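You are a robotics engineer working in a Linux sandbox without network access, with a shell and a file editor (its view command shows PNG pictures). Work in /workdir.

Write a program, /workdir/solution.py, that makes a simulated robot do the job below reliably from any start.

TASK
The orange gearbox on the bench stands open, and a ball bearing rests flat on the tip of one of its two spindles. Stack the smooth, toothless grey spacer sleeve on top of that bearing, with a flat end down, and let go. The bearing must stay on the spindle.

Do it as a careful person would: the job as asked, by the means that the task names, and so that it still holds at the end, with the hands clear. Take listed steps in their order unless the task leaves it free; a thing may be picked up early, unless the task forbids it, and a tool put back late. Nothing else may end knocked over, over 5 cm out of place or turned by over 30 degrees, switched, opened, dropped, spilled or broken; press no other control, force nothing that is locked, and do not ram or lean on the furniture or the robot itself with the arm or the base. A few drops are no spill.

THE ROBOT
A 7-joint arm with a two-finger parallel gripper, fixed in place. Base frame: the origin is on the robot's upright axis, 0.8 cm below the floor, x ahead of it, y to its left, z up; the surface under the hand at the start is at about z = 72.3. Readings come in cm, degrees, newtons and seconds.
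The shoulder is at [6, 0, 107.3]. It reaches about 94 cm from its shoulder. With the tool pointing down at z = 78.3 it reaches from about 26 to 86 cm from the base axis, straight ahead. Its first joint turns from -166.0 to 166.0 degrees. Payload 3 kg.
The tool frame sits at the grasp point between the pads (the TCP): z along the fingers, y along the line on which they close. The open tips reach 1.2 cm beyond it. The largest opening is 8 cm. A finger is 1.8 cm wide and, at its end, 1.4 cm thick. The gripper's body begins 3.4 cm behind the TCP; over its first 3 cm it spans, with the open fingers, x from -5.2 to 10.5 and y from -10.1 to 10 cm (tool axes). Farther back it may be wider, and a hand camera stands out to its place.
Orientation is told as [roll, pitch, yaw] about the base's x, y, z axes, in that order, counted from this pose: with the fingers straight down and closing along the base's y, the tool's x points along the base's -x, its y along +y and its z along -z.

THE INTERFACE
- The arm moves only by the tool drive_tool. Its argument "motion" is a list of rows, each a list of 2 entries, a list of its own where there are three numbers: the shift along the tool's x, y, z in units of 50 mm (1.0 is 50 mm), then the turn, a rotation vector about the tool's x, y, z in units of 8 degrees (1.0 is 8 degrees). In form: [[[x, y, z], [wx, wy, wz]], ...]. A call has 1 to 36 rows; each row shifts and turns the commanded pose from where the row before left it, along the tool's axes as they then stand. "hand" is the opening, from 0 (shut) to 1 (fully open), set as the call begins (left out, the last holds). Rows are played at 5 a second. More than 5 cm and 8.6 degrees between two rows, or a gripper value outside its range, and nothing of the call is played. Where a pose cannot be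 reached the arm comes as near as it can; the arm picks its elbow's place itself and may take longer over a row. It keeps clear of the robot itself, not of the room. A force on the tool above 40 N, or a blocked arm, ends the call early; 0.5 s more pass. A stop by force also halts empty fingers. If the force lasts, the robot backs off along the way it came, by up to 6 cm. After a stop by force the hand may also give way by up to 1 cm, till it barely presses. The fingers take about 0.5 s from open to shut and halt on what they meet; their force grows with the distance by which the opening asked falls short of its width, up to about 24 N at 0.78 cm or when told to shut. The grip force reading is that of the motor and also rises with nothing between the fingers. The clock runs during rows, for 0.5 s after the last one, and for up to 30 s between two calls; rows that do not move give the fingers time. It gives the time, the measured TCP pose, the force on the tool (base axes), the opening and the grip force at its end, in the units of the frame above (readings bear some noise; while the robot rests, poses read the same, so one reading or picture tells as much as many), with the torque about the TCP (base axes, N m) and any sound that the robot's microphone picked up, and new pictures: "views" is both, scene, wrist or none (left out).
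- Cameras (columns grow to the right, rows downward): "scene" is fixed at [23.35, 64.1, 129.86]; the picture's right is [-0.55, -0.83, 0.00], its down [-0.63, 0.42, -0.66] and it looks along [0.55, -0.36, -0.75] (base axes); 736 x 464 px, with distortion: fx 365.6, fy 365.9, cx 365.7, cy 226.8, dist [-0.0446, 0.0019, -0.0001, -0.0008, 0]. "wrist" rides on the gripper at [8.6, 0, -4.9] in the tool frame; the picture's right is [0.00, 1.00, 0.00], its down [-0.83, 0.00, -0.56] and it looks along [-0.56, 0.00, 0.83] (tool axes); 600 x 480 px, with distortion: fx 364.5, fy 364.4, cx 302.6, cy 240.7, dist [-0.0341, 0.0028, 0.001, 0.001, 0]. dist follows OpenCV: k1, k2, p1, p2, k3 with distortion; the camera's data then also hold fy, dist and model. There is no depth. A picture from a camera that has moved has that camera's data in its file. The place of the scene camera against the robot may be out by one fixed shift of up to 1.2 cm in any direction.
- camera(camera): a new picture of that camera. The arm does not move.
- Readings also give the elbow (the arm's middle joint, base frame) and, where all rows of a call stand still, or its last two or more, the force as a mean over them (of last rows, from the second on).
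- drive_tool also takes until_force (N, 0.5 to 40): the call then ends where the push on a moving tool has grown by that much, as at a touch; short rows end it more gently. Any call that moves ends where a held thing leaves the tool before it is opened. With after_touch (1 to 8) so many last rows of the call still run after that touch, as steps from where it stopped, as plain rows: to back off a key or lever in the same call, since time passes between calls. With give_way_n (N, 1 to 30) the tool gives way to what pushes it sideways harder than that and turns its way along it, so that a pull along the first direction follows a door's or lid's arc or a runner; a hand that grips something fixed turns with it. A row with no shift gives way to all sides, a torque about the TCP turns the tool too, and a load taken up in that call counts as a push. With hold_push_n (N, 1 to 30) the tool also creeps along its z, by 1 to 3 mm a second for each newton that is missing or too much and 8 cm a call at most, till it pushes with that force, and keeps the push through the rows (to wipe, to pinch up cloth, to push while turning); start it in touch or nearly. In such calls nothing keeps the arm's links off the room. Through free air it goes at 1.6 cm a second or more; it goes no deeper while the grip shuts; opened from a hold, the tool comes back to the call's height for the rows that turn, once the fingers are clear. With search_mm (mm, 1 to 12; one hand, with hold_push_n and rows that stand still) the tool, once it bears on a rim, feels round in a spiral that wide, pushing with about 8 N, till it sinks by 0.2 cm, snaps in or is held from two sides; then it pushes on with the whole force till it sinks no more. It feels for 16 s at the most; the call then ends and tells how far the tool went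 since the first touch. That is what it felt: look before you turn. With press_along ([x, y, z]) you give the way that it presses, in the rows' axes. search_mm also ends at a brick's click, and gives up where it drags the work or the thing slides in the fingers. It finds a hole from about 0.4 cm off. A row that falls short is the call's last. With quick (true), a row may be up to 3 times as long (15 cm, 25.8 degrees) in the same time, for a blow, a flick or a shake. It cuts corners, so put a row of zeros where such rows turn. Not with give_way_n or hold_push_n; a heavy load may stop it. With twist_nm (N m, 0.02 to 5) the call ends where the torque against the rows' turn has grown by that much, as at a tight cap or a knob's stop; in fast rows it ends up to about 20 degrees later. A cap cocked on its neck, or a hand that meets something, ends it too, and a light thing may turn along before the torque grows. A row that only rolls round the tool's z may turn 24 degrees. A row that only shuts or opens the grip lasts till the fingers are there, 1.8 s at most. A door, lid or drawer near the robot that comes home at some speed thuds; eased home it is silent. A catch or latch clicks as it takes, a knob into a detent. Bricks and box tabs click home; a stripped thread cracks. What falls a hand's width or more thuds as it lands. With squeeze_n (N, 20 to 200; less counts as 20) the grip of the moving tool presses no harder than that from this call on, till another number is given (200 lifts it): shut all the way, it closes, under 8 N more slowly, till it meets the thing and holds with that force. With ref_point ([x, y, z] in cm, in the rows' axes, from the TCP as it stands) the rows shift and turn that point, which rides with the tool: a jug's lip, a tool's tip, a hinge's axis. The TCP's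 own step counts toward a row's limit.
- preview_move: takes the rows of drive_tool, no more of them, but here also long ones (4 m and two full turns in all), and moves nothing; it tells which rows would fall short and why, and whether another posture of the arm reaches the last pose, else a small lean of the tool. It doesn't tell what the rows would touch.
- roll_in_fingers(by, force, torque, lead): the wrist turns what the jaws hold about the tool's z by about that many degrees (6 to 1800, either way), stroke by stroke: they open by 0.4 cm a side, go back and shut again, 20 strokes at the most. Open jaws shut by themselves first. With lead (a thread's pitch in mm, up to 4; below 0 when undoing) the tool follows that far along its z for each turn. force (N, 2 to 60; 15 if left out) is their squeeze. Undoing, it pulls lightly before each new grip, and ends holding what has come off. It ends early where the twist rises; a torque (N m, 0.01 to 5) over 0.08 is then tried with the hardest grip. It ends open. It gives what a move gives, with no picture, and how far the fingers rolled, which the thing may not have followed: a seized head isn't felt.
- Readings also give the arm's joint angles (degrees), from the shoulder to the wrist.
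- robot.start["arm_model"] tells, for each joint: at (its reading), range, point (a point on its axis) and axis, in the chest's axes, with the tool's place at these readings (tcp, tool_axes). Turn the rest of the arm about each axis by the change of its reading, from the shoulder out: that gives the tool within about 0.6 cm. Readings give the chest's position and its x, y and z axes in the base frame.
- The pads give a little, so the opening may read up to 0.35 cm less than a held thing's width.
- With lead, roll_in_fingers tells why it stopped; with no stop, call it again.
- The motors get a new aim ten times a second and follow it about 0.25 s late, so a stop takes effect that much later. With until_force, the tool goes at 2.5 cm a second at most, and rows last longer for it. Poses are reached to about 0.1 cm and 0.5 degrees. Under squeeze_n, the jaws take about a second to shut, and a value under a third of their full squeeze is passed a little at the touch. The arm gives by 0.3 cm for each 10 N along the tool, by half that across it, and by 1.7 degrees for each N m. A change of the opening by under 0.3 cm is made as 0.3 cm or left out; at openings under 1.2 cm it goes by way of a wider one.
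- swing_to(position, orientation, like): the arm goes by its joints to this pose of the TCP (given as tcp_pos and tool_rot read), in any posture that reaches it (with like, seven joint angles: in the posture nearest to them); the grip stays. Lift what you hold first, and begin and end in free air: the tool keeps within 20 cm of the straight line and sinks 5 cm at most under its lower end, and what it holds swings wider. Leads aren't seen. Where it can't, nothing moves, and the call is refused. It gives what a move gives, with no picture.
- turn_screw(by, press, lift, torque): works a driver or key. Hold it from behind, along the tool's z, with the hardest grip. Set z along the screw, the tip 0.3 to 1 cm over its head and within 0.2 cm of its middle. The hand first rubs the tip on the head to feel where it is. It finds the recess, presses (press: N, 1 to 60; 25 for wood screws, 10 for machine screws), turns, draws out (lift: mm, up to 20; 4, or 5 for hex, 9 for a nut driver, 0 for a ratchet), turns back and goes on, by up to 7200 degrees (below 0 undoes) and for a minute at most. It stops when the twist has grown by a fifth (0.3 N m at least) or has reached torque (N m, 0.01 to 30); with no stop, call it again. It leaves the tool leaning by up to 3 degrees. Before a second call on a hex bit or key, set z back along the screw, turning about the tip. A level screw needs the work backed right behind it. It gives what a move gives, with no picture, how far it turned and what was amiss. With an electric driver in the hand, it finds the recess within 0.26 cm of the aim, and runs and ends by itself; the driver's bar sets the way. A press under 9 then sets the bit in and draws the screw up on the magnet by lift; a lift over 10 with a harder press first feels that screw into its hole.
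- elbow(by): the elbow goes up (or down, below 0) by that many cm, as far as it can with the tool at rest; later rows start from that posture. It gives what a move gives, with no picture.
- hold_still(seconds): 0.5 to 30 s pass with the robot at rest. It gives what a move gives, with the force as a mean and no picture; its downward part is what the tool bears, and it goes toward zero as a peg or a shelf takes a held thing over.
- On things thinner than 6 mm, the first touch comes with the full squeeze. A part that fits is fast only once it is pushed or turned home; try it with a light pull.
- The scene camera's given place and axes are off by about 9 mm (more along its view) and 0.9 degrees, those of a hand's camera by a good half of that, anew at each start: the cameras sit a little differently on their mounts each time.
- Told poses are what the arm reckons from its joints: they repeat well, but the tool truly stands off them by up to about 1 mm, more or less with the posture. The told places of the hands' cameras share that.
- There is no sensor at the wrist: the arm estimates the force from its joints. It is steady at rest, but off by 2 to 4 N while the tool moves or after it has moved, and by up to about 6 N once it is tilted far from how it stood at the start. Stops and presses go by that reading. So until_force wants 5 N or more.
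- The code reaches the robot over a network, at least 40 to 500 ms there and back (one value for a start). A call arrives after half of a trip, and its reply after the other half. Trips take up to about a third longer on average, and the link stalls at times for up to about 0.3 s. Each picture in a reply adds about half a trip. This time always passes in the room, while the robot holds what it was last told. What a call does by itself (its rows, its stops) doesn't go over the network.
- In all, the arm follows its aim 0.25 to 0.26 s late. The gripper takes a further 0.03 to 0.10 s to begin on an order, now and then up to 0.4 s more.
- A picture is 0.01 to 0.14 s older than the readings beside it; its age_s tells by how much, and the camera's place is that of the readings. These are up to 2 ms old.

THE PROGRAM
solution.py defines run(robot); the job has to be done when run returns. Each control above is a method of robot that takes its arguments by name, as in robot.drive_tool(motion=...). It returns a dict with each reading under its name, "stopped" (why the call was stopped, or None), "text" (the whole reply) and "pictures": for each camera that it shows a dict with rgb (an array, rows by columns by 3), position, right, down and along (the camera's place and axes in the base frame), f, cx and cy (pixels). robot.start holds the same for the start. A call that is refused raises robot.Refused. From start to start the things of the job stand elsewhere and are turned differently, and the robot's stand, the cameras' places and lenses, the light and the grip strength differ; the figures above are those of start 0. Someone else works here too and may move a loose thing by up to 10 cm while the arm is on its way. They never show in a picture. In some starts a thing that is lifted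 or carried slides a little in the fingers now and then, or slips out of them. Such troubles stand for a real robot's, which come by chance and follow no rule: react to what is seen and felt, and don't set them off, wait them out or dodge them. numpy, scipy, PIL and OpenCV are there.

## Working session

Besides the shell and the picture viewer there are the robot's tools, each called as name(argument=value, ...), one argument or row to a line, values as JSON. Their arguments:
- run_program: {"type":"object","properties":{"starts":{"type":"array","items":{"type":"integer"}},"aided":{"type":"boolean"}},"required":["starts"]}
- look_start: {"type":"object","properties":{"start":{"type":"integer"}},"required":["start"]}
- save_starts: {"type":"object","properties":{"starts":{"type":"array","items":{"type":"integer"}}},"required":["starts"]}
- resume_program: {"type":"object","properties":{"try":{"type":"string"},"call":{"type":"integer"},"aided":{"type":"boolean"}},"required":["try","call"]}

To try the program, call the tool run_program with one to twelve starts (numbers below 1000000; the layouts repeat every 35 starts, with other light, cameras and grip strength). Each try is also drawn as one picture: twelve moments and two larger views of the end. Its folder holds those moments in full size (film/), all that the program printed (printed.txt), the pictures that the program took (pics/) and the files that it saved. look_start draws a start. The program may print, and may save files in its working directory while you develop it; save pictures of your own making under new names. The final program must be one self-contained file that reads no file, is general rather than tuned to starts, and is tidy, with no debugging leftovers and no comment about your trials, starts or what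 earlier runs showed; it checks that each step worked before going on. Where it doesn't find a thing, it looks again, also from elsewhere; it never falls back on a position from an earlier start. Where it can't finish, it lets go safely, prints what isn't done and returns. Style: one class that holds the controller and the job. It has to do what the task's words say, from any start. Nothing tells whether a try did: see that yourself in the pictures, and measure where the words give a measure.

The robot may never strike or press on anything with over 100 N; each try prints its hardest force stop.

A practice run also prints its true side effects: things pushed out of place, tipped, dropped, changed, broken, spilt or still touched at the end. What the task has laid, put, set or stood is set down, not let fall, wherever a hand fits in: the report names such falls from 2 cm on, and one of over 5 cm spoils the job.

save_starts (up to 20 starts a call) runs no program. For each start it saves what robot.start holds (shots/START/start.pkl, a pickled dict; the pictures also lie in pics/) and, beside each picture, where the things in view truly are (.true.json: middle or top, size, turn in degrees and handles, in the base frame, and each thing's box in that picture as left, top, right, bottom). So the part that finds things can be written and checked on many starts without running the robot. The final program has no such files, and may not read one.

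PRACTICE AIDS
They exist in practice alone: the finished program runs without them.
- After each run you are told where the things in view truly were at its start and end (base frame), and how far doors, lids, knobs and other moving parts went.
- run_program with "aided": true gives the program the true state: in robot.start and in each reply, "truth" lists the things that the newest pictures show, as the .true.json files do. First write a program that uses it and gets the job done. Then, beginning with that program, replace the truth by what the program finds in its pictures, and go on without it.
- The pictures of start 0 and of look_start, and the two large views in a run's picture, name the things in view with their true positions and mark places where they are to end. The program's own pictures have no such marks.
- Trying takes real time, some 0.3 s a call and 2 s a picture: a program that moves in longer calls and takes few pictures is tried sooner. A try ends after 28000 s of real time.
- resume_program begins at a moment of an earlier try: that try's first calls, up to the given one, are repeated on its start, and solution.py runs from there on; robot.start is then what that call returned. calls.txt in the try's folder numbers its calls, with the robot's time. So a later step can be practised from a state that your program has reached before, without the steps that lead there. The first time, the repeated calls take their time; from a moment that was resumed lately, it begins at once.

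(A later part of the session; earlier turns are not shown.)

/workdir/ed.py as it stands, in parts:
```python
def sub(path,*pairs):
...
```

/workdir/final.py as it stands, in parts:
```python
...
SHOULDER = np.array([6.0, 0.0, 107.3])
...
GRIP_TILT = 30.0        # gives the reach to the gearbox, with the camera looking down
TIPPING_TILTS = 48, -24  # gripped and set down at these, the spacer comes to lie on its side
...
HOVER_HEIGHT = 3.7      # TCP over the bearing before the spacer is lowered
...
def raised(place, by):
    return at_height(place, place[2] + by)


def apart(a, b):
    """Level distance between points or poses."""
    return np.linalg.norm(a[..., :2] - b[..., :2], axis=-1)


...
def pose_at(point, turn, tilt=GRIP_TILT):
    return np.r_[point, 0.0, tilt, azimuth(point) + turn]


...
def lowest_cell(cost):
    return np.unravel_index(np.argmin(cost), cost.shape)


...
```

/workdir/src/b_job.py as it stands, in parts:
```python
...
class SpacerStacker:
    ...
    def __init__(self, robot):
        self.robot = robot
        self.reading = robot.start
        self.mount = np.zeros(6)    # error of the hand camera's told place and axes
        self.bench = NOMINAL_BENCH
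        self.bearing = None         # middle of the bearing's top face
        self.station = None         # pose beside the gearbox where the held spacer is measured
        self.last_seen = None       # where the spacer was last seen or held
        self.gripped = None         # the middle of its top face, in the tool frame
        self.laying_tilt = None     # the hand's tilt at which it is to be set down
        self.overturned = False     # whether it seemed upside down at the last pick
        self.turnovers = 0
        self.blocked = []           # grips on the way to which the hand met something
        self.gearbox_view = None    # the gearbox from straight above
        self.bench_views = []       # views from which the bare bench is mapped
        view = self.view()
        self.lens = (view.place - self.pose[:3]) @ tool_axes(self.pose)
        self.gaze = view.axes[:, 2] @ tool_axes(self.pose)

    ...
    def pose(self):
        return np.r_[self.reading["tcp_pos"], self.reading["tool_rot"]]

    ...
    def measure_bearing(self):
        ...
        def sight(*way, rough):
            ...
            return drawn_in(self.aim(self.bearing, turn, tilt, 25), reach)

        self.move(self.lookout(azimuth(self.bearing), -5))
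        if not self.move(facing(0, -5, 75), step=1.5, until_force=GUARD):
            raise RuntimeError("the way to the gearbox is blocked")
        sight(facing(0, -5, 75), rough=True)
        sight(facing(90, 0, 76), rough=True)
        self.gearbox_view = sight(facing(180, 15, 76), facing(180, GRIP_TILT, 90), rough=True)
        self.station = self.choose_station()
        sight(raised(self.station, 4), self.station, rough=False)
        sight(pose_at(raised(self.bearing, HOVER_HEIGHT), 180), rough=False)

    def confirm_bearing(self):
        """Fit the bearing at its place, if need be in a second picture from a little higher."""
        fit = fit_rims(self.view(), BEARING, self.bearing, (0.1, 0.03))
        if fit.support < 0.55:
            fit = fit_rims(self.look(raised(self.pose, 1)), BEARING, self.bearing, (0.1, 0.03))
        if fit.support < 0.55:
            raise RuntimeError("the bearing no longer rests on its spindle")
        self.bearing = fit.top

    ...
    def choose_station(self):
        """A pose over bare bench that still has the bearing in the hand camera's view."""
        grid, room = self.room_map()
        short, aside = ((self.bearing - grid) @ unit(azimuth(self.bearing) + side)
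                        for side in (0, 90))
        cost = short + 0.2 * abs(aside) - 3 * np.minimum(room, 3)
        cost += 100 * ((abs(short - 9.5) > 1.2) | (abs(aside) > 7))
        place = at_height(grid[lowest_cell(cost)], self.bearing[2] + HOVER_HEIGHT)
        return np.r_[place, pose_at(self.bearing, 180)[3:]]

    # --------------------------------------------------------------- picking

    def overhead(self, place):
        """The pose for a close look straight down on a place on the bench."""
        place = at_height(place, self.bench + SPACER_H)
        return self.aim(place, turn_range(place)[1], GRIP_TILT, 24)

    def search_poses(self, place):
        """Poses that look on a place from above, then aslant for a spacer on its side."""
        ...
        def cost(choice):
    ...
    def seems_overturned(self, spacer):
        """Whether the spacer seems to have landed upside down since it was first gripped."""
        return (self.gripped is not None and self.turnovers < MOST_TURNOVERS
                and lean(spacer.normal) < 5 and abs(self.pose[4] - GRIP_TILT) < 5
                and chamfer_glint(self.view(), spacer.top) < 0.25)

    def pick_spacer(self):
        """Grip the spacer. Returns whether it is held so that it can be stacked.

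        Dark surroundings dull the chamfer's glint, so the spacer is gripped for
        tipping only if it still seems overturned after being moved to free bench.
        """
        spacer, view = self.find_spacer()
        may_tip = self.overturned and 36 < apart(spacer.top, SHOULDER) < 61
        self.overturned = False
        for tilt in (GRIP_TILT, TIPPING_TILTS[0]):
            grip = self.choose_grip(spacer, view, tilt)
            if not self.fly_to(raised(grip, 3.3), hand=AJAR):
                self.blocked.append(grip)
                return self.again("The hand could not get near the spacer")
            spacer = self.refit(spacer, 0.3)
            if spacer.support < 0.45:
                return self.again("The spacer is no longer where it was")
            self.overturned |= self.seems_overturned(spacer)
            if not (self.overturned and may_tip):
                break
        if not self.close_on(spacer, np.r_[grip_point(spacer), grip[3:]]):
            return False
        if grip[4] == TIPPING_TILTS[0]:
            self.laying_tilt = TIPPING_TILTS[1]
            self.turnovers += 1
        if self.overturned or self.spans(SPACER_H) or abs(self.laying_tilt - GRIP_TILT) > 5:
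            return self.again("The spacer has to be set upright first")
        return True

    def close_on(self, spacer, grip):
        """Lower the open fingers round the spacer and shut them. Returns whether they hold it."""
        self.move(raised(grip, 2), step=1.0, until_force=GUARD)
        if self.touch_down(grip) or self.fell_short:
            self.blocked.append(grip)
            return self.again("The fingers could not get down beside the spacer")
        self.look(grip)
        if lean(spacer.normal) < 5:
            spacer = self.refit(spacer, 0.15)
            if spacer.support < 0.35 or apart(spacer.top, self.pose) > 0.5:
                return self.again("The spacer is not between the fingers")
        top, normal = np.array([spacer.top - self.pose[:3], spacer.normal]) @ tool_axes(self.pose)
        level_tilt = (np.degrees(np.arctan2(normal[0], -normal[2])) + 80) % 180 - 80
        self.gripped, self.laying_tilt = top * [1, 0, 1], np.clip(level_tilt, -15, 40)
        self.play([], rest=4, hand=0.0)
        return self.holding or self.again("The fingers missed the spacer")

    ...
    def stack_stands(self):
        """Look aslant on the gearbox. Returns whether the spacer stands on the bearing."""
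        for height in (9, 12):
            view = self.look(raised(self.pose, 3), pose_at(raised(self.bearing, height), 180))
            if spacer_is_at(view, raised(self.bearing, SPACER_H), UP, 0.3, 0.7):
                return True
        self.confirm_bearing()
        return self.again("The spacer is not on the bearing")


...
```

```bash
cd /workdir && cat mock.py && cat clear.py && cat build.sh && cat src/z_dev.py && cat ed.py && cat s2.py
```

```text
import os; os.environ['OMP_NUM_THREADS']='1'; os.environ['OPENBLAS_NUM_THREADS']='1'
import sys,pickle,glob,json,io,contextlib,traceback,collections,importlib
import numpy as np
from ik import Arm
import clear
S=importlib.import_module('final')
from final import *
cv2.setNumThreads(1)
STARTS=[]
for d in [f'shots/{i}' for i in range(35)]:
    s=pickle.load(open(d+'/start.pkl','rb')); STARTS.append(s)
W=SimpleNamespace(wild='WILD' in os.environ)
class Mock:
    class Refused(Exception): pass
    def __init__(s,start):
        s.start=start; s.a=Arm(start); s.q=np.radians(start['joint angles']); s.gap=8; s.ev=[]; s.log=[]; s.rows=0; s.held=False; s.carry=[]; s.clr={}; clear.calibrate(s.a)
        p,R,_=s.a.fk(s.q); v=make_view(start['pictures']['wrist'],True); s.cp=(v.place-p)@R; s.cR=R.T@v.axes
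    def swing_to(s,position,orientation,like):
        s.ev.append('swing:untangle'); s.q,e=s.a.solve(np.radians(like),np.array(position),tool_axes(np.r_[position,orientation]),n=20); return s.drive_tool([])
    def drive_tool(s,motion,hand=None,**k):
        names=[f.name for f in traceback.extract_stack() if f.name in SpacerStacker.__dict__ and f.name not in ('run','play','move','look')]
        text='';stopped=None; p,R,_=s.a.fk(s.q); p0=p
        if hand is not None:
            if s.held and hand>0: W.spacer=at_height(p,W.bench+2.2) if apart(p,W.B)>2 else raised(W.B,2.2)
            s.held=hand==0; s.gap=4.15 if s.held else 8*hand
        j5=0
        for d,w in motion:
            if not np.any(d) and not np.any(w): continue
            s.rows+=1
            if 'carry' in names: s.carry.append(1)
            p=p+R@np.array(d)*5; R=R@Rotation.from_rotvec(np.array(w)*8,degrees=True).as_matrix()
            s.q,e=s.a.solve(s.q,p,R,n=4)
            if e>.3: s.q,e=s.a.solve(s.q,p,R,n=12)
            c=clear.clearance(s.a,s.q,W.B,W.u); key=(names[-1] if names else 'run')+('(g)' if k.get('until_force') else '')
            if c[0]<s.clr.get(key,[99])[0]: s.clr[key]=(*c,to_polar(np.r_[p,Rotation.from_matrix(R*[-1,1,-1]).as_euler('xyz',degrees=True)])-[apart(W.B,SHOULDER),azimuth(W.B),W.bench,0,0,0])
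            if e>.5: text='out of reach'; s.ev.append('short:'+names[-1]); break
            if s.held and 'carry' in names and W.drops and 8<apart(p,W.B)-6 and W.rng.random()<.08:
                W.drops-=1; s.held=False; s.gap=0; stopped='the held thing left the tool'; W.spacer=at_height(p,W.bench+2.2)+np.r_[W.rng.normal(0,1,2),0]; break
            if s.held and 'lower_onto_bearing' in names and k.get('until_force') and p[2]<W.B[2]+2: stopped='force'; break
        p,R,_=s.a.fk(s.q); c=R@s.cR; e=Rotation.from_matrix(R*[-1,1,-1]).as_euler('xyz',degrees=True)
        q=np.degrees(s.q); s.log.append((names[-1] if names else '',to_polar(np.r_[p,e]).round().astype(int).tolist(),q.round().astype(int).tolist(),text))
        if names and names[-1]=='lower_onto_bearing': s.final=q
        pic=dict(s.start['pictures']['wrist'],rgb=np.zeros((2,2,3)),position=p+R@s.cp,right=c[:,0],down=c[:,1],along=c[:,2])
        return dict(tcp_pos=p,tool_rot=e,finger_gap=s.gap,stopped=stopped,text=text,pictures={'wrist':pic},**{'joint angles':q})
fit=lambda top:SimpleNamespace(top=top.copy(),normal=UP,support=1)
S.bearing_candidates=lambda *a:[W.B]
S.spacer_candidates=lambda *a:[(1,W.spacer,UP)]
def _spot(*a):
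    if W.blind>0: W.blind-=1; return []
    return [fit(W.spacer)]
S.spacer_fits=_spot
S.fit_rims=lambda v,rims,top,*a,**k:fit(W.B if rims is BEARING else W.spacer if rims is SPACER_ON_BENCH else top)
S.solve_mount=lambda s:(np.zeros(6),W.B)
S.chamfer_glint=lambda *a:not(W.wild and W.rng.random()<.4)
S.spacer_is_at=lambda *a,**k:True
class Job(SpacerStacker):
    def pick_spacer(s):
        W.blind=W.rng.choice([0,1,2,3,6]) if W.wild and W.rng.random()<.4 else 0
        W.tilt=W.rng.choice([-60,0,15,45]) if W.wild and W.rng.random()<.3 else None
        return super().pick_spacer()
    def close_on(s,*a):
        ok=super().close_on(*a)
        if W.tilt is not None: s.laying_tilt=np.clip(W.tilt,-15,40)
        return ok
    def measure_held(s):
        h=super().measure_held()
        if W.wild and W.rng.random()<.25: return None
        if W.wild: h.normal=normed(np.r_[W.rng.uniform(-.07,.07,2),1])
        return h
    def room_map(s):
        g=level_grid(at_height((s.pose[:3]+s.bearing)/2,s.bench),50,1)
        return g,np.clip(np.min([apart(g,o)-r for o,r in W.obs],axis=0),0,20)
    def choose_attitude(s,point,choices,view):
        c=min(choices,key=lambda c:c[2])
        if W.rng.random()<W.anyturn:
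            ok=[c for c in choices if c[2]<W.maxdraw] or [c]; c=ok[W.rng.integers(len(ok))]
        return pose_at(point,*c[:2])
def one(a):
    seed,anyturn,maxdraw=a
    r=W.rng=np.random.default_rng(seed); W.anyturn=anyturn; W.maxdraw=maxdraw; W.bench=r.uniform(70.4,72.6); az=r.uniform(15,80)
    lo,hi=map(float,os.environ.get('ASKEW','-40,-10').split(',')); W.u=az+r.uniform(lo,hi)
    W.B=at_height(SHOULDER+r.uniform(70 if hi<0 else 76,90)*unit(az),W.bench+7.5); o,F=clear.frame(W.B,W.u)
    tray=np.array([r.uniform(-38,-14),r.uniform(-8,17),0])
    W.obs=[(W.B,8),(o+[0,-8,0]@F,8)]+[(o+[x,21,0]@F,6) for x in (-2,6,14)]+[(o+(tray+[0,y,0])@F,q) for y,q in((3,6.5),(-3,6.5),(-18,2.6),(-28,2.2),(-37,1.5))]+[(o+[2,y,0]@F,9) for y in (-35,-45,-55)]+[(o+[x,130,0]@F,100) for x in (-50,-25,0)]+[(o+[-555,0,0]@F,500)]
    while True:
        W.spacer=o+[r.uniform(-52,float(os.environ.get("UMAX",-10))),r.uniform(-35,28),2.2]@F
        if 26<apart(W.spacer,SHOULDER)<76 and all(apart(W.spacer,c)>q+3 for c,q in W.obs): break
    W.drops=r.integers(4); m=Mock(STARTS[seed%len(STARTS)]); o=io.StringIO(); m.final=np.zeros(7)
    with contextlib.redirect_stdout(o): Job(m).run()
    return dict(seed=seed,done='Done' in o.getvalue(),ev=m.ev,log=m.log,final=m.final,rows=m.rows,out=o.getvalue(),carry=len(m.carry),clr=m.clr,askew=W.u-az,r=apart(W.B,SHOULDER))
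if __name__=='__main__':
    from multiprocessing import Pool
    n=int(sys.argv[1]); anyturn=float(sys.argv[2]); maxdraw=float(sys.argv[3])
    if len(sys.argv)>4:
        x=one((n,anyturn,maxdraw)); i=[k for k,l in enumerate(x['log']) if l[3]]; i=i[0] if i else len(x['log'])-4
        for l in x['log'][max(0,i-int(sys.argv[4])):i+2]: print(*l)
        sys.exit()
    R=Pool().map(one,[(i,anyturn,maxdraw) for i in range(n)])
    print('done',sum(x['done'] for x in R),'of',n,'first short',collections.Counter(x['ev'][0] for x in R if x['ev']),'rows',np.median([x['rows'] for x in R]),'carry',np.median([x['carry'] for x in R]))
    F=abs(np.array([x['final'] for x in R])); print('j3',np.percentile(F[:,2],[50,90,97,100]).round(),'j5',np.percentile(F[:,4],[50,90,97,100]).round())
    print('failed',[x['seed'] for x in R if not x['done']][:15],'short',[(x['seed'],x['ev'][0][6:]) for x in R if x['ev']][:15])
    for key in sorted({k for x in R for k in x['clr']}):
        X=sorted((x for x in R if key in x['clr']),key=lambda x:x['clr'][key][0]); x=X[0]; c=x['clr'][key]
        if c[0]<8: print(f"{key:22s} min {c[0]:5.1f} <2: {sum(y['clr'][key][0]<2 for y in X):3d}/{len(X)} {c[1]}-{c[2]} seed {x['seed']} askew {x['askew']:.0f} r {x['r']:.0f} at",c[3].round().astype(int).tolist())
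from final import *
# gearbox frame: u into the bench, v left, z over the bench
ROD=np.array([[13.4,20.4,9.5],[-1.0,20.4,34.3]])
BOXES={'tester':([-7.5,15.7,0],[18,27,5.5]),'post':([7,21.7,0],[12,25,14]),'trunk':([31,-150,0],[40,32,14]),'back':([37,-150,0],[42,32,24])}
def frame(B,u): return at_height(B,B[2]-7.5),np.array([unit(u),unit(u+90),UP])
def spheres(a,q):
    p,R,J=a.fk(q); P=a.pts; A=J[3:].T
    S=[(p+R@[0,y,z],3.0,'hand') for y in (-7.3,-3.6,0,3.6,7.3) for z in (-6.4,-9.5)]
    S+=[(p+R@[0,y,z],1.3,'finger') for y in (-5,5) for z in (0,-2.5)]
    S+=[(p+R@[9.5,0,-6.4],2.8,'camera'),(p+R@[6,0,-10],1.5,'camera')]
    S+=[(p+R@[0,0,z],5.2,'wrist') for z in (-14,-20,-24.5)]
    j7=p+R@[0,0,-21.0]; fore=A[4]
    w=P[4]+fore*((np.cross(A[5],np.cross(fore,A[5]))@(P[5]-P[4])))
    if fore@(w-P[3])<0: fore=-fore
    side=A[5]*SIGN[0]
    S+=[(w,5.2,'wrist'),(w+7.5*side,6,'bulge'),(w-22*fore,6,'fore'),(w-18*fore+5*side,5,'fore')]+[(w-d*fore+s*side,3.3,'fore') for d,s in((14,8),(11,8.5),(8,9),(5,9.5))]
    return np.array([s[0] for s in S]),np.array([s[1] for s in S]),[s[2] for s in S]
SIGN=[1]
def calibrate(a):
    a.fk(np.radians([0,0,0,120,0,60,0])); _,_,J=a.fk(np.radians([0,0,0,120,0,60,0])); SIGN[0]=np.sign(J[4,5])
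def clearance(a,q,B,u):
    C,r,n=spheres(a,q); o,F=frame(B,u); C=(C-o)@F.T; d=ROD[1]-ROD[0]
    t=np.clip((C-ROD[0])@d/(d@d),0,1); res={'rod':np.linalg.norm(C-ROD[0]-t[:,None]*d,axis=1)-r-1.4}
    for k,(lo,hi) in BOXES.items(): res[k]=np.linalg.norm(C-np.clip(C,lo,hi),axis=1)-r
    k=min(res,key=lambda k:res[k].min()); return res[k].min(),k,n[res[k].argmin()]
if __name__=='__main__':
    import json,itertools,pickle
    from mont import mont
    from ik import Arm
    a=Arm(pickle.load(open('shots/131/start.pkl','rb'))); calibrate(a); q=np.radians(pickle.load(open('shots/131/start.pkl','rb'))['joint angles'])
    o,F=frame(np.array([59.6,58,79.4]),84); ims=[]
    for n in ('000_scene','002_wrist','007_wrist'):
        p=json.load(open(f'runs/030_start131/pics/{n}.json')); im=cv2.imread(f'runs/030_start131/pics/{n}.png'); p['rgb']=im; v=make_view(p,0); im=cv2.resize(im,None,fx=2,fy=2)
        P=lambda x:tuple((project(v,o+np.array(x)@F)*2).round().astype(int).tolist())
        cv2.line(im,P(ROD[0]),P(ROD[1]),(0,255,0),1)
        for lo,hi in BOXES.values():
            lo=np.maximum(lo,-40); cs=list(itertools.product(*zip(lo,hi)))
            for c,d in itertools.combinations(cs,2):
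                if sum(x!=y for x,y in zip(c,d))==1: cv2.line(im,P(c),P(d),(0,255,255),1)
        if 'scene' in n:
            for c,r in zip(*spheres(a,q)[:2]): cv2.circle(im,tuple((project(v,c)*2).round().astype(int).tolist()),int(2*r*v.focal[0]/in_camera(v,c)[2]),(255,0,255),1)
            im=im[:,272:]
        ims.append(im)
    mont(ims,2,'/tmp/a.png',.65)
#!/bin/bash
cd /workdir; cat src/a_vision.py src/b_job.py > final.py
if [ "$1" = dev ]; then cat final.py src/z_dev.py > solution.py; else cp final.py solution.py; fi
python3 -c "import solution" && wc -l solution.py


import pickle, sys, traceback
_fit, _run, LOG, FITS = fit_rims, run, [], []
def _caller():
    names=[f.name for f in traceback.extract_stack() if f.name in SpacerStacker.__dict__ and f.name not in ('run','play')]
    return '/'.join(names[-2:])
def fit_rims(view, rims, top, slack, normal=UP, lean_slack=0.0, hidden=None):
    f=_fit(view,rims,top,slack,normal,lean_slack,hidden)
    key='ball' if rims is BEARING else 'spacer'
    t=[t for t in LOG[-1].get('truth',[]) if key in t['name']]
    e=(f.top-(.7 if key=='ball' else 1.1)*f.normal-t[0]['centre']).round(2).tolist()+[t[0]['tilt']] if t else None
    print('    fit',_caller(),key,'sup %.2f'%f.support,'moved',(f.top-top).round(2),'lean',np.degrees(f.normal[:2]).round(1),'ERR',e)
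    FITS.append(dict(k=len(LOG)-1,who=_caller(),key=key,sup=f.support,moved=f.top-top,top=f.top,normal=f.normal,err=e))
    return f
_at=spacer_is_at
def spacer_is_at(view, top, normal, across, along, hidden=None):
    ok=_at(view,top,normal,across,along,hidden); s=normed(top-view.place); m=FITS[-1]['moved']
    B=LOG[-1]['B']
    print('    AT',ok,'across %.3f along %.2f'%(np.linalg.norm(np.cross(m,s)),m@s),'e %.3f lean %.2f dz %.2f'%(apart(top-3.6*normal,B),lean(normal),top[2]-2.2-B[2]))
    return ok
_gl=chamfer_glint
def chamfer_glint(*a):
    g=_gl(*a); print('    GLINT %.2f'%g,FITS[-1]['err']); return g
class _R:
    def __init__(s,r): s.r=r; s.start=r.start; s.Refused=r.Refused; LOG.append(dict(r.start,tag='start'))
    def __getattr__(s,n):
        def call(**k):
            L=getattr(s.r,n)(**k); LOG.append(dict(L,tag=_caller(),args=k,mount=s.job.mount,B=s.job.bearing))
            if 'tcp_pos' in L: print(L['clock'],_caller(),len(k.get('motion',[])),L['tcp_pos'],L['tool_rot'],'F',L.get('mean force',L['force']),'gap',L['finger_gap'],(L['stopped'] or '')[:70],'SHORT' if 'out of reach' in L['text'] else '')
            return L
        return call
def run(robot):
    r=_R(robot); r.job=SpacerStacker(r)
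    try: r.job.run()
    except Exception: traceback.print_exc(file=sys.stdout)
    pickle.dump(LOG,open('log.pkl','wb')); pickle.dump(FITS,open('fits.pkl','wb'))
    print(' '*3000)
def sub(path,*pairs):
    p='/workdir/src/'+path; s=open(p).read()
    for a,b in zip(pairs[::2],pairs[1::2]):
        if isinstance(a,tuple):
            i=s.index(a[0]); j=s.index(a[1],i); s=s[:i]+b+s[j:]
        else:
            assert s.count(a)==1,(s.count(a),a); s=s.replace(a,b)
    open(p,'w').write(s)
import sys,glob,re,pickle,numpy as np
short={'slipped':'DROP','no longer':'moved','slid too':'SLID','sit true':'untrue','upright':'upright','get down':'blocked','get near':'notnear','between':'notbetween','missed':'missed','Done':'Done','not on the':'NOTON'}
for d in sorted(glob.glob('runs/'+sys.argv[1]),key=lambda d:(d[:8],int(d.split('start')[1]))):
    txt=open(d+'/printed.txt').read(); m=[]
    for l in txt.splitlines():
        if re.match('[A-Z]',l): m.append(next((v for k,v in short.items() if k in l),l))
    at=re.findall(r'AT (\w+) across (\S+) along (\S+) e (\S+) lean (\S+) dz (\S+)',txt)
    print(d[5:],'SHORT'*('SHORT' in txt),' '.join(m),'|',' '.join(at[-2]) if len(at)>1 else '','|',' '.join(at[-1][:3]) if at else '')
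```

```bash
cd /workdir && cat t23.py; echo ------; cat t24.py; echo ------; cat stands.py; nproc
```

```text
import pickle,glob,sys
from final import *
seen=set(); out=[]
for f in sorted(glob.glob('runs/0[23]*/log.pkl'))[::-1]:
    L=pickle.load(open(f,'rb'))
    t=next(t for l in L for t in l.get('truth',[]) if t['name']=='ball bearing'); key=(round(t['centre'][0]),round(t['centre'][1]))
    if key in seen: continue
    seen.add(key)
    P=[l for l in L[1:] if 'wrist' in (l.get('pictures') or {})]
    k=next(i for i,l in enumerate(P) if l['tcp_pos'][2]<90); l=P[k]
    j=SpacerStacker.__new__(SpacerStacker); j.reading=P[k-1]; j.mount=l['mount']; j.bearing=l['B']; j.bench=l['B'][2]-7.5
    j.bench_views=[make_view(p['pictures']['wrist'],True) for p in P[k-6:k]]
    grid,room=j.room_map(); out.append((f.split('/')[1],grid,room,j.bearing,(t['yaw']+360-azimuth(j.bearing))%360-180))
pickle.dump(out,open('/tmp/rooms.pkl','wb'))
------
import pickle
from final import *
for n,grid,room,B,ask in sorted(pickle.load(open('/tmp/rooms.pkl','rb')),key=lambda x:x[4]):
    short, aside = ((B - grid) @ unit(azimuth(B) + side) for side in (0, 90)); s=''
    for w in (0,1,2,4):
        cost = short + 0.2 * abs(aside) - 3 * np.minimum(room, 3) - w*ndimage.gaussian_filter(room,6)
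        cost += 100 * ((abs(short - 9.5) > 1.2) | (abs(aside) > 7)); c=lowest_cell(cost)
        s+=f' | {short[c]:.1f} left {-aside[c]:.1f} room {room[c]:.1f}'
    print(n,round(ask),s)
------
import pickle,glob,collections,json,numpy as np,sys
from final import *
def things(s):
    T={}
    for f in glob.glob(f'shots/{s}/pics/*.true.json'):
        j=json.load(open(f))
        for t in (j if isinstance(j,list) else j['things']): T[t['name']]=t
    return T
if __name__=='__main__':
  for s in sorted((int(d.split('/')[1]) for d in glob.glob('shots/*')),key=lambda s:(s%35,s)):
    T=things(s); b=T.get('ball bearing'); sp=next((t for n,t in T.items() if 'spacer' in n),None)
    st=pickle.load(open(f'shots/{s}/start.pkl','rb'))
    if not b: print(s%35,s,'no bearing',sp and sp['centre']); continue
    c=np.array(b['centre']); u=b['yaw']+180; tip=c-2.4*unit(u)+20.4*unit(u+90)
    print(s%35,s,'B r %.0f az %.0f askew %.0f tip r %.0f'%(apart(c,SHOULDER),azimuth(c),(u-azimuth(c)+180)%360-180,apart(tip,SHOULDER)),sp and 'spacer u %.0f v %.0f r %.0f'%((sp['centre']-c)@unit(u),(sp['centre']-c)@unit(u+90),apart(np.array(sp['centre']),SHOULDER)),np.round(st['tcp_pos']))
2
```

```bash
cd /workdir && ./build.sh && (time ASKEW=30,38 UMAX=-22 python3 mock.py 60 0.2 0.5); UMAX=-22 python3 mock.py 60 0.2 0.5
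```

```text
1045 solution.py
done 55 of 60 first short Counter({'short:measure_bearing': 4, 'short:fly_to': 1}) rows 288.5 carry 40.0
j3 [26. 38. 44. 48.] j5 [49. 66. 74. 79.]
failed [1, 35, 44, 50, 53] short [(1, 'measure_bearing'), (35, 'measure_bearing'), (44, 'measure_bearing'), (50, 'measure_bearing'), (53, 'fly_to')]
__init__               min  -1.7 <2:  34/55 rod-hand seed 4 askew 38 r 77 at [-9, 6, 23, 0, 30, 174]
carry                  min  -3.0 <2:  20/58 rod-wrist seed 25 askew 32 r 81 at [-16, 5, 9, 0, 30, 43]
close_on               min  -1.3 <2:   6/58 tester-finger seed 16 askew 31 r 81 at [-14, 5, 2, 0, 30, 163]
close_on(g)            min  -2.1 <2:   6/58 rod-wrist seed 25 askew 32 r 81 at [-16, 5, 5, 0, 30, 43]
empty_hand             min  -3.0 <2:   5/37 rod-wrist seed 25 askew 32 r 81 at [-16, 5, 11, 0, 30, 43]
find_bearing           min   7.9 <2:   0/60 rod-hand seed 11 askew 35 r 76 at [-28, 10, 31, 0, -1, -51]
fly_to                 min  -4.6 <2:   8/60 rod-wrist seed 2 askew 37 r 77 at [-17, 5, 16, 0, 30, 69]
fly_to(g)              min  -4.7 <2:  10/60 rod-wrist seed 2 askew 37 r 77 at [-18, 3, 14, 0, 30, 70]
lower_onto_bearing     min   4.1 <2:   0/58 rod-hand seed 4 askew 38 r 77 at [-8, 5, 11, 0, 30, 175]
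lower_onto_bearing(g)  min   7.4 <2:   0/56 rod-bulge seed 56 askew 38 r 86 at [0, 0, 10, 0, 30, 180]
measure_bearing        min   1.7 <2:   3/60 rod-hand seed 4 askew 38 r 77 at [-8, 5, 17, 0, 30, 175]
measure_bearing(g)     min   3.6 <2:   0/60 rod-bulge seed 57 askew 37 r 81 at [-7, 0, 23, 0, -5, 0]
set_down(g)            min   3.9 <2:   0/3 tester-hand seed 44 askew 33 r 90 at [-30, 7, 4, 0, 30, 90]
stack                  min   3.2 <2:   0/58 rod-hand seed 50 askew 34 r 90 at [-7, 4, 14, 0, 30, 176]
stack_stands           min   4.4 <2:   0/55 rod-bulge seed 56 askew 38 r 86 at [0, 0, 17, 0, 30, 180]
touch_down(g)          min  -1.9 <2:   6/58 rod-wrist seed 25 askew 32 r 81 at [-16, 5, 4, 0, 30, 43]
untangle               min  -1.8 <2:   2/3 rod-wrist seed 53 askew 33 r 89 at [-10, 5, 16, 8, 12, 116]
done 56 of 60 first short Counter({'short:lower_onto_bearing': 3, 'short:measure_bearing': 1}) rows 298.0 carry 39.0
j3 [21. 37. 42. 51.] j5 [58. 71. 76. 88.]
failed [1, 35, 44, 50] short [(1, 'lower_onto_bearing'), (35, 'lower_onto_bearing'), (44, 'lower_onto_bearing'), (50, 'measure_bearing')]
carry                  min   3.6 <2:   0/60 tester-finger seed 36 askew -13 r 78 at [-8, 16, 6, 0, 8, 120]
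close_on               min   4.7 <2:   0/60 tester-hand seed 57 askew -15 r 77 at [-14, 12, 2, 0, 30, 103]
close_on(g)            min   5.4 <2:   0/60 tester-hand seed 57 askew -15 r 77 at [-14, 12, 4, 0, 30, 103]
empty_hand             min   7.3 <2:   0/38 tester-finger seed 57 askew -15 r 77 at [-14, 12, 9, 0, 8, 113]
fly_to                 min   6.4 <2:   0/60 rod-wrist seed 40 askew -12 r 71 at [-18, 8, 15, 0, 30, 28]
fly_to(g)              min   6.2 <2:   0/60 tester-hand seed 57 askew -15 r 77 at [-14, 12, 5, 0, 30, 103]
lower_onto_bearing     min   7.5 <2:   0/60 tester-finger seed 4 askew -11 r 72 at [-8, 5, 11, 0, 30, 175]
measure_bearing        min   7.6 <2:   0/60 tester-finger seed 4 askew -11 r 72 at [-9, 6, 11, 0, 30, 174]
touch_down(g)          min   4.7 <2:   0/60 tester-hand seed 57 askew -15 r 77 at [-14, 12, 2, 0, 30, 103]
real	0m22.672s
user	0m41.835s
sys	0m0.152s
```

```bash
cd /workdir && python3 - <<'E'
from ed import sub
sub('b_job.py',
"""        self.station = None         # pose""","""        self.tilt = GRIP_TILT       # the hand's tilt for stacking; a greater one reaches farther
        self.station = None         # pose""",
"""        self.station = self.choose_station()
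""","""        self.tilt = np.interp(apart(self.bearing, SHOULDER), [87.5, 90.5], [GRIP_TILT, 46])
        self.station = self.choose_station()
""",
"sight(pose_at(raised(self.bearing, HOVER_HEIGHT), 180), rough=False)","sight(self.over_bearing(HOVER_HEIGHT), rough=False)",
"""    def confirm_bearing(self):""","""    def over_bearing(self, height):
        return pose_at(raised(self.bearing, height), 180, self.tilt)

    def confirm_bearing(self):""",
("""        cost = short + 0.2 * abs(aside)""","""    # --------------------------------------------------------------- picking"""),
"""        cost = short + 0.2 * abs(aside) - 3 * np.minimum(room, 3) - ndimage.gaussian_filter(room, 6)
        cost[(abs(short - 9.5) > 1.2) | (abs(aside) > 7)] = np.inf
        return np.r_[grid[lowest_cell(cost)][:2], self.over_bearing(HOVER_HEIGHT)[2:]]

""",
"abs(self.pose[4] - GRIP_TILT) < 5","self.pose[4] > GRIP_TILT - 5",
"for tilt in (GRIP_TILT, TIPPING_TILTS[0])","for tilt in (self.tilt, TIPPING_TILTS[0])",
"abs(self.laying_tilt - GRIP_TILT) > 5","abs(self.laying_tilt - self.tilt) > 5",
"""        self.gripped, self.laying_tilt = top * [1, 0, 1], np.clip(level_tilt, -15, 40)
""","""        self.gripped = top * [1, 0, 1]
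        self.laying_tilt = np.clip(level_tilt, -15, max(self.tilt, 40))
""",
"pose_at(raised(self.bearing, height), 180))","self.over_bearing(height))",
)
E
./build.sh; sed -i 's/r.uniform(70 if hi<0 else 76,90)/r.uniform(float(os.environ.get("RMIN",70 if hi<0 else 76)),90.6)/' mock.py
ASKEW=30,38 UMAX=-22 python3 mock.py 60 0.2 0.5; RMIN=87.5 UMAX=-22 python3 mock.py 60 0.2 0.5; ASKEW=-5,20 UMAX=-22 python3 mock.py 60 0.2 0.5; python3 t24.py | tail -12
```

```text
1050 solution.py
done 60 of 60 first short Counter() rows 265.5 carry 38.5
j3 [28. 38. 45. 48.] j5 [48. 65. 74. 79.]
failed [] short []
__init__               min  -1.7 <2:  19/60 rod-hand seed 4 askew 38 r 77 at [-9, 6, 23, 0, 30, 174]
carry                  min  -1.3 <2:  11/60 tester-finger seed 16 askew 31 r 81 at [-14, 5, 2, 0, 30, 166]
close_on               min  -1.3 <2:   4/60 tester-finger seed 16 askew 31 r 81 at [-14, 5, 2, 0, 30, 166]
close_on(g)            min  -1.3 <2:   3/60 tester-finger seed 16 askew 31 r 81 at [-14, 5, 5, 0, 30, 166]
empty_hand             min   1.1 <2:   2/34 rod-bulge seed 25 askew 32 r 81 at [-17, -3, 15, 0, 30, 43]
find_bearing           min   7.9 <2:   0/60 rod-hand seed 11 askew 35 r 76 at [-28, 10, 31, 0, -1, -51]
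fly_to                 min   1.1 <2:   2/60 rod-bulge seed 25 askew 32 r 81 at [-17, -3, 15, 0, 30, 43]
fly_to(g)              min  -3.1 <2:   4/60 rod-wrist seed 14 askew 36 r 89 at [-21, 5, 14, 0, 36, 58]
lower_onto_bearing     min   4.1 <2:   0/60 rod-hand seed 4 askew 38 r 77 at [-8, 5, 11, 0, 30, 175]
lower_onto_bearing(g)  min   6.9 <2:   0/60 rod-bulge seed 56 askew 38 r 87 at [0, 0, 10, 0, 30, 180]
measure_bearing        min   1.7 <2:   1/60 rod-hand seed 4 askew 38 r 77 at [-8, 5, 17, 0, 30, 175]
measure_bearing(g)     min   3.6 <2:   0/60 rod-bulge seed 57 askew 37 r 81 at [-7, 0, 23, 0, -5, 0]
stack                  min   5.2 <2:   0/60 rod-bulge seed 56 askew 38 r 87 at [0, 0, 13, 0, 30, 180]
stack_stands           min   3.8 <2:   0/60 rod-bulge seed 56 askew 38 r 87 at [0, 0, 17, 0, 30, 180]
touch_down(g)          min  -1.3 <2:   4/60 tester-finger seed 16 askew 31 r 81 at [-14, 5, 4, 0, 30, 166]
done 60 of 60 first short Counter({'short:stack_stands': 1}) rows 280.5 carry 37.0
j3 [31. 41. 44. 52.] j5 [47. 61. 64. 72.]
failed [] short [(44, 'stack_stands')]
carry                  min   5.4 <2:   0/60 tester-camera seed 36 askew -13 r 89 at [-9, 15, 6, 0, 8, 170]
lower_onto_bearing     min   7.5 <2:   0/60 tester-finger seed 4 askew -11 r 88 at [-8, 4, 11, 0, 31, 176]
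measure_bearing        min   7.6 <2:   0/60 tester-finger seed 4 askew -11 r 88 at [-9, 5, 11, 0, 31, 175]
done 60 of 60 first short Counter({'short:carry': 1}) rows 293.0 carry 38.5
j3 [28. 40. 43. 47.] j5 [51. 66. 69. 73.]
failed [] short [(53, 'carry')]
__init__               min   3.8 <2:   0/60 rod-hand seed 4 askew 19 r 77 at [-9, 6, 23, 0, 30, 174]
carry                  min  -0.7 <2:   3/60 tester-finger seed 4 askew 19 r 77 at [-14, 8, 2, 0, 30, 109]
close_on               min  -1.0 <2:   2/60 tester-hand seed 4 askew 19 r 77 at [-14, 8, 2, 0, 30, 109]
close_on(g)            min  -0.4 <2:   1/60 tester-finger seed 4 askew 19 r 77 at [-14, 8, 4, 0, 30, 109]
empty_hand             min   3.1 <2:   0/40 tester-finger seed 55 askew 0 r 79 at [-12, 17, 8, 0, 8, 117]
fly_to                 min   2.7 <2:   0/60 rod-hand seed 4 askew 19 r 77 at [-15, 10, 18, 0, 19, 102]
fly_to(g)              min   0.5 <2:   1/60 tester-finger seed 4 askew 19 r 77 at [-14, 8, 5, 0, 30, 109]
lower_onto_bearing     min   4.6 <2:   0/60 tester-finger seed 4 askew 19 r 77 at [-9, 6, 11, 0, 30, 174]
measure_bearing        min   4.6 <2:   0/60 tester-finger seed 4 askew 19 r 77 at [-9, 6, 11, 0, 30, 174]
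measure_bearing(g)     min   7.3 <2:   0/60 rod-hand seed 4 askew 19 r 77 at [-8, 0, 24, 0, -5, 0]
touch_down(g)          min  -1.0 <2:   2/60 tester-hand seed 4 askew 19 r 77 at [-14, 8, 2, 0, 30, 109]
028_start77 -29  | 9.3 left 6.7 room 3.2 | 9.3 left 6.7 room 3.2 | 9.3 left 6.7 room 3.2 | 10.7 left 6.3 room 4.2
022_start23 -28  | 9.6 left 6.3 room 3.5 | 9.6 left 6.3 room 3.5 | 10.5 left 6.8 room 4.5 | 10.5 left 6.8 room 4.5
024_start10 -28  | 9.1 left 6.9 room 3.2 | 9.1 left 6.9 room 3.2 | 9.1 left 6.9 room 3.2 | 9.1 left 6.9 room 3.2
028_start89 -27  | 9.8 left 5.7 room 3.0 | 9.8 left 5.7 room 3.0 | 9.8 left 5.7 room 3.0 | 10.3 left 4.9 room 3.2
028_start97 -26  | 9.4 left 6.5 room 3.2 | 9.4 left 6.5 room 3.2 | 9.4 left 6.5 room 3.2 | 10.3 left 7.0 room 4.2
026_start76 -25  | 8.7 left 5.8 room 2.5 | 8.7 left 5.8 room 2.5 | 8.7 left 5.8 room 2.5 | 8.7 left 5.8 room 2.5
028_start108 -25  | 8.8 left 6.2 room 2.2 | 8.8 left 6.2 room 2.2 | 8.8 left 6.2 room 2.2 | 8.8 left 6.2 room 2.2
026_start83 -24  | 8.7 left 6.3 room 2.5 | 8.7 left 6.3 room 2.5 | 8.7 left 6.3 room 2.5 | 8.7 left 6.3 room 2.5
028_start75 -24  | 9.5 left 4.6 room 2.5 | 9.5 left 4.6 room 2.5 | 9.5 left 4.6 room 2.5 | 9.5 left 4.6 room 2.5
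026_start86 -23  | 9.5 left 6.8 room 3.2 | 9.5 left 6.8 room 3.2 | 9.5 left 6.8 room 3.2 | 10.3 left 5.0 room 3.3
025_start60 0  | 10.4 left 1.9 room 2.3 | 10.4 left 1.9 room 2.3 | 10.3 left 2.9 room 2.2 | -48.6 left -1.0 room 19.5
026_start78 13  | 10.0 left -4.0 room 2.7 | 10.5 left -6.1 room 3.5 | 10.5 left -6.1 room 3.5 | 10.5 left -6.1 room 3.5
```

```bash
cd /workdir && ./build.sh dev
```

```text
1088 solution.py
```

run_program(
  starts=[131,7236,7656,7796,7030,7376],
  aided=true,
)

```text
start 131: the program ran to its end; ended at 116 s after 29 calls; force stops 0; side effects: none; picture: runs/035_start131/film.png
truly, at the start (base frame, cm): twenty-two millimetre bearing spacer middle [65.8, 14.8, 73.0], turned -88.0 degrees; ball bearing middle [59.6, 58.0, 78.7], turned -96.0 degrees
truly, at the end (base frame, cm): twenty-two millimetre bearing spacer middle [59.5, 58.0, 80.5], turned 55.0 degrees; ball bearing middle [59.6, 58.0, 78.7], turned -96.0 degrees; reducer pinion middle [52.1, 39.7, 73.2], turned -96.0 degrees; parts tray middle [52.1, 39.7, 73.2], turned -6.0 degrees; click wrench setting dial middle [41.7, 66.4, 93.6], turned to 0.0 degrees (shut 0.0, open 120.0); click wrench middle [39.8, 65.5, 95.3], turned to -0.0 degrees (shut 0.0, open 32.0); new spur gear middle [69.8, 35.8, 72.9], turned -96.0 degrees; twenty-four-tooth timing pulley middle [79.9, 35.8, 72.9], turned -96.0 degrees; reducer cover middle [59.7, 77.1, 73.7], turned -6.0 degrees; shaft coupling middle [88.9, 34.9, 73.9], turned -96.0 degrees; sockets drawer middle [57.5, 22.7, 60.3], slid to 0.0 (shut 0.0, open 33.6); wiping cloth middle [82.8, 73.8, 72.0], its own corners [[73.8, 68.4, 72.0], [87.4, 65.0, 71.9], [91.7, 78.8, 72.0], [77.6, 82.6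, 72.2]], 100% lying open
truly, parts that move: click wrench turns from 0 (shut) to 32 (open) degrees: -0 at the start, -0 to -0 on the way, -0 at the end; click wrench setting dial turns from 0 (shut) to 120 (open) degrees: 0 at the start, 0 to 0 on the way, 0 at the end; belt pluck button slides from 0 (shut) to 4 (open) mm: -0 at the start, -0 to -0 on the way, -0 at the end; sockets drawer slides from 0 (shut) to 336 (open) mm: 0 at the start, 0 to 0 on the way, 0 at the end; fingers drawer slides from 0 (shut) to 336 (open) mm: 0 at the start, 0 to 0 on the way, 0 at the end

start 7236: the program ran to its end; ended at 123 s after 36 calls; force stops 0; side effects: none; picture: runs/035_start7236/film.png
truly, at the start (base frame, cm): twenty-two millimetre bearing spacer middle [65.8, 14.8, 73.1], turned -88.0 degrees; ball bearing middle [59.6, 58.0, 78.8], turned -96.0 degrees; click wrench middle [39.8, 65.5, 95.4], turned to -0.0 degrees (shut 0.0, open 32.0); click wrench setting dial middle [41.8, 66.3, 93.7], turned to 0.0 degrees (shut 0.0, open 120.0); reducer pinion middle [52.2, 39.6, 73.3], turned -96.0 degrees; parts tray middle [52.2, 39.6, 73.3], turned -6.0 degrees; new spur gear middle [69.9, 35.8, 73.0], turned -96.0 degrees
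truly, at the end (base frame, cm): twenty-two millimetre bearing spacer middle [59.5, 58.0, 80.6], turned -46.0 degrees; ball bearing middle [59.6, 58.0, 78.8], turned -96.0 degrees; reducer pinion middle [52.2, 39.6, 73.3], turned -96.0 degrees; parts tray middle [52.2, 39.6, 73.3], turned -6.0 degrees; click wrench setting dial middle [41.8, 66.3, 93.7], turned to 0.0 degrees (shut 0.0, open 120.0); click wrench middle [39.8, 65.5, 95.4], turned to -0.0 degrees (shut 0.0, open 32.0); new spur gear middle [69.9, 35.8, 73.0], turned -96.0 degrees; twenty-four-tooth timing pulley middle [79.9, 35.8, 73.0], turned -96.0 degrees; reducer cover middle [59.7, 77.1, 73.8], turned -6.0 degrees; shaft coupling middle [88.9, 34.9, 74.0], turned -96.0 degrees; sockets drawer middle [57.5, 22.7, 60.4], slid to 0.0 (shut 0.0, open 33.6); wiping cloth middle [82.9, 73.8, 72.1], its own corners [[73.8, 68.4, 72.1], [87.4, 65.0, 72.0], [91.7, 78.8, 72.1], [77.6, 82.5, 72.3]], 100% lying open
truly, parts that move: click wrench turns from 0 (shut) to 32 (open) degrees: -0 at the start, -0 to -0 on the way, -0 at the end; click wrench setting dial turns from 0 (shut) to 120 (open) degrees: 0 at the start, 0 to 0 on the way, 0 at the end; belt pluck button slides from 0 (shut) to 4 (open) mm: -0 at the start, -0 to -0 on the way, -0 at the end; sockets drawer slides from 0 (shut) to 336 (open) mm: 0 at the start, 0 to 0 on the way, 0 at the end; fingers drawer slides from 0 (shut) to 336 (open) mm: 0 at the start, 0 to 0 on the way, 0 at the end; screws drawer slides from 0 (shut) to 336 (open) mm: 0 at the start, 0 to 0 on the way, 0 at the end

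start 7656: the program ran to its end; ended at 128 s after 36 calls; force stops 0; side effects: none; picture: runs/035_start7656/film.png
truly, at the start (base frame, cm): twenty-two millimetre bearing spacer middle [61.3, 20.3, 73.6], turned -88.0 degrees; ball bearing middle [55.1, 63.5, 79.3], turned -96.0 degrees; reducer pinion middle [47.7, 45.1, 73.8], turned -96.0 degrees; click wrench middle [35.4, 71.0, 95.8], turned to -0.0 degrees (shut 0.0, open 32.0); parts tray middle [47.7, 45.1, 73.7], turned -6.0 degrees; click wrench setting dial middle [37.3, 71.8, 94.1], turned to 0.0 degrees (shut 0.0, open 120.0)
truly, at the end (base frame, cm): twenty-two millimetre bearing spacer middle [55.1, 63.5, 81.1], turned 99.0 degrees; ball bearing middle [55.1, 63.5, 79.3], turned -96.0 degrees; reducer pinion middle [47.7, 45.1, 73.8], turned -96.0 degrees; parts tray middle [47.7, 45.1, 73.7], turned -6.0 degrees; click wrench setting dial middle [37.3, 71.8, 94.1], turned to 0.0 degrees (shut 0.0, open 120.0); click wrench middle [35.4, 71.0, 95.8], turned to -0.0 degrees (shut 0.0, open 32.0); new spur gear middle [65.4, 41.3, 73.5], turned -96.0 degrees; twenty-four-tooth timing pulley middle [75.4, 41.3, 73.5], turned -96.0 degrees; reducer cover middle [55.3, 82.6, 74.2], turned -6.0 degrees; shaft coupling middle [84.4, 40.4, 74.5], turned -96.0 degrees; wiping cloth middle [78.4, 79.3, 72.6], its own corners [[69.3, 73.9, 72.6], [83.0, 70.5, 72.5], [87.3, 84.3, 72.6], [73.1, 88.0, 72.7]], 100% lying open; sockets drawer middle [53.1, 28.2, 60.9], slid to 0.0 (shut 0.0, open 33.6)
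truly, parts that move: click wrench turns from 0 (shut) to 32 (open) degrees: -0 at the start, -0 to -0 on the way, -0 at the end; click wrench setting dial turns from 0 (shut) to 120 (open) degrees: 0 at the start, 0 to 0 on the way, 0 at the end; sockets drawer slides from 0 (shut) to 336 (open) mm: 0 at the start, 0 to 0 on the way, 0 at the end; fingers drawer slides from 0 (shut) to 336 (open) mm: 0 at the start, 0 to 0 on the way, 0 at the end

start 7796: the program ran to its end; ended at 240 s after 73 calls; force stops 0; side effects: none; picture: runs/035_start7796/film.png
truly, at the start (base frame, cm): twenty-two millimetre bearing spacer middle [44.9, 31.6, 71.7], turned -178.0 degrees; ball bearing middle [88.1, 37.9, 77.4], turned 174.0 degrees; shaft coupling middle [65.0, 8.6, 72.6], turned 174.0 degrees; twenty-four-tooth timing pulley middle [65.9, 17.5, 71.6], turned 174.0 degrees; new spur gear middle [65.9, 27.6, 71.6], turned 174.0 degrees; gripper finger middle [61.3, -11.9, 72.4], turned -94.0 degrees; gripper finger middle [66.5, -12.4, 72.4], turned -96.0 degrees; belt pluck button middle [82.5, -2.0, 72.9], slid to -0.0 (shut 0.0, open 0.4); encoder battery middle [61.3, -25.5, 73.1], turned -89.0 degrees
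truly, at the end (base frame, cm): twenty-two millimetre bearing spacer middle [88.1, 37.9, 79.2], turned -35.0 degrees; ball bearing middle [88.1, 37.9, 77.4], turned 174.0 degrees; reducer pinion middle [69.8, 45.3, 71.9], turned 174.0 degrees; parts tray middle [69.8, 45.3, 71.9], turned -96.0 degrees; new spur gear middle [65.9, 27.6, 71.6], turned 174.0 degrees; twenty-four-tooth timing pulley middle [65.9, 17.5, 71.6], turned 174.0 degrees; reducer cover middle [107.2, 37.7, 72.4], turned -96.0 degrees; shaft coupling middle [65.0, 8.6, 72.6], turned 174.0 degrees; thumb screw middle [110.8, 53.1, 71.9], turned 170.0 degrees; wiping cloth middle [103.9, 14.6, 70.7], its own corners [[98.6, 23.6, 70.7], [95.1, 10.0, 70.6], [108.9, 5.7, 70.7], [112.7, 19.8, 70.9]], 100% lying open; sockets drawer middle [52.8, 39.9, 59.0], slid to 0.0 (shut 0.0, open 33.6)
truly, parts that move: belt pluck button slides from 0 (shut) to 4 (open) mm: -0 at the start, -0 to -0 on the way, -0 at the end; sockets drawer slides from 0 (shut) to 336 (open) mm: 0 at the start, 0 to 0 on the way, 0 at the end; click wrench turns from 0 (shut) to 32 (open) degrees: -0 at the start, -0 to -0 on the way, -0 at the end; tension carriage slides from -4 (shut) to 4 (open) mm: 0 at the start, 0 to 0 on the way, 0 at the end; fingers drawer slides from 0 (shut) to 336 (open) mm: 0 at the start, 0 to 0 on the way, 0 at the end

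start 7030: the program ran to its end; ended at 108 s after 28 calls; force stops 0; side effects: none; picture: runs/035_start7030/film.png
truly, at the start (base frame, cm): twenty-two millimetre bearing spacer middle [35.2, 47.7, 73.6], turned 71.0 degrees; ball bearing middle [81.8, 45.8, 79.3], turned -180.0 degrees; shaft coupling middle [58.8, 6.4, 74.5], turned -180.0 degrees; twenty-four-tooth timing pulley middle [58.7, 15.4, 73.5], turned -180.0 degrees; new spur gear middle [57.7, 25.4, 73.5], turned -180.0 degrees; gripper finger middle [60.6, -6.6, 74.2], turned -88.0 degrees; gripper finger middle [65.9, -6.5, 74.2], turned -90.0 degrees; reducer pinion middle [59.5, 43.4, 73.8], turned -180.0 degrees; parts tray middle [59.5, 43.4, 73.7], turned -90.0 degrees; belt pluck button middle [80.6, 5.6, 74.7], slid to -0.0 (shut 0.0, open 0.4)
truly, at the end (base frame, cm): twenty-two millimetre bearing spacer middle [81.9, 45.8, 81.1], turned -122.0 degrees; ball bearing middle [81.8, 45.8, 79.3], turned -180.0 degrees; reducer pinion middle [59.5, 43.4, 73.8], turned -180.0 degrees; click wrench setting dial middle [88.2, 64.4, 94.1], turned to 0.0 degrees (shut 0.0, open 120.0); parts tray middle [59.5, 43.4, 73.7], turned -90.0 degrees; click wrench middle [87.1, 66.2, 95.9], turned to -0.0 degrees (shut 0.0, open 32.0); new spur gear middle [57.7, 25.4, 73.5], turned -180.0 degrees; reducer cover middle [100.8, 47.7, 74.2], turned -90.0 degrees; twenty-four-tooth timing pulley middle [58.7, 15.4, 73.5], turned -180.0 degrees; sockets drawer middle [46.5, 43.9, 60.9], slid to 0.0 (shut 0.0, open 33.6); wiping cloth middle [100.1, 24.4, 72.6], its own corners [[93.8, 32.8, 72.6], [91.8, 18.9, 72.5], [106.0, 16.1, 72.6], [108.2, 30.6, 72.8]], 100% lying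 open
truly, parts that move: belt pluck button slides from 0 (shut) to 4 (open) mm: -0 at the start, -0 to -0 on the way, -0 at the end; click wrench setting dial turns from 0 (shut) to 120 (open) degrees: 0 at the start, 0 to 0 on the way, 0 at the end; click wrench turns from 0 (shut) to 32 (open) degrees: -0 at the start, -0 to -0 on the way, -0 at the end; sockets drawer slides from 0 (shut) to 336 (open) mm: 0 at the start, 0 to 0 on the way, 0 at the end; fingers drawer slides from 0 (shut) to 336 (open) mm: 0 at the start, 0 to 0 on the way, 0 at the end

start 7376: the program ran to its end; ended at 106 s after 28 calls; force stops 0; side effects: none; picture: runs/035_start7376/film.png
truly, at the start (base frame, cm): twenty-two millimetre bearing spacer middle [47.3, 7.6, 71.8], turned -133.0 degrees; ball bearing middle [73.4, 42.5, 77.5], turned -141.0 degrees; new spur gear middle [65.0, 19.6, 71.7], turned -141.0 degrees; twenty-four-tooth timing pulley middle [72.1, 12.5, 71.7], turned -141.0 degrees; reducer pinion middle [55.2, 34.8, 72.0], turned -141.0 degrees; parts tray middle [55.2, 34.8, 72.0], turned -51.0 degrees; shaft coupling middle [77.8, 5.5, 72.7], turned -141.0 degrees
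truly, at the end (base frame, cm): twenty-two millimetre bearing spacer middle [73.3, 42.5, 79.3], turned 104.0 degrees; ball bearing middle [73.4, 42.5, 77.5], turned -141.0 degrees; reducer pinion middle [55.2, 34.8, 72.0], turned -141.0 degrees; click wrench middle [64.8, 61.8, 94.1], turned to -0.0 degrees (shut 0.0, open 32.0); parts tray middle [55.2, 34.8, 72.0], turned -51.0 degrees; new spur gear middle [65.0, 19.6, 71.7], turned -141.0 degrees; twenty-four-tooth timing pulley middle [72.1, 12.5, 71.7], turned -141.0 degrees; reducer cover middle [87.0, 55.9, 72.5], turned -51.0 degrees; shaft coupling middle [77.8, 5.5, 72.7], turned -141.0 degrees; thumb screw middle [78.7, 69.4, 72.0], turned -145.0 degrees; wiping cloth middle [101.0, 37.3, 70.8], its own corners [[90.8, 39.9, 70.8], [98.0, 27.8, 70.7], [110.9, 34.5, 70.8], [103.5, 47.1, 71.0]], 100% lying open; thumb screw middle [74.4, 75.5, 72.0], turned -138.0 degrees
truly, parts that move: click wrench turns from 0 (shut) to 32 (open) degrees: -0 at the start, -0 to -0 on the way, -0 at the end; sockets drawer slides from 0 (shut) to 336 (open) mm: 0 at the start, 0 to 0 on the way, 0 at the end; belt pluck button slides from 0 (shut) to 4 (open) mm: -0 at the start, -0 to -0 on the way, -0 at the end
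```

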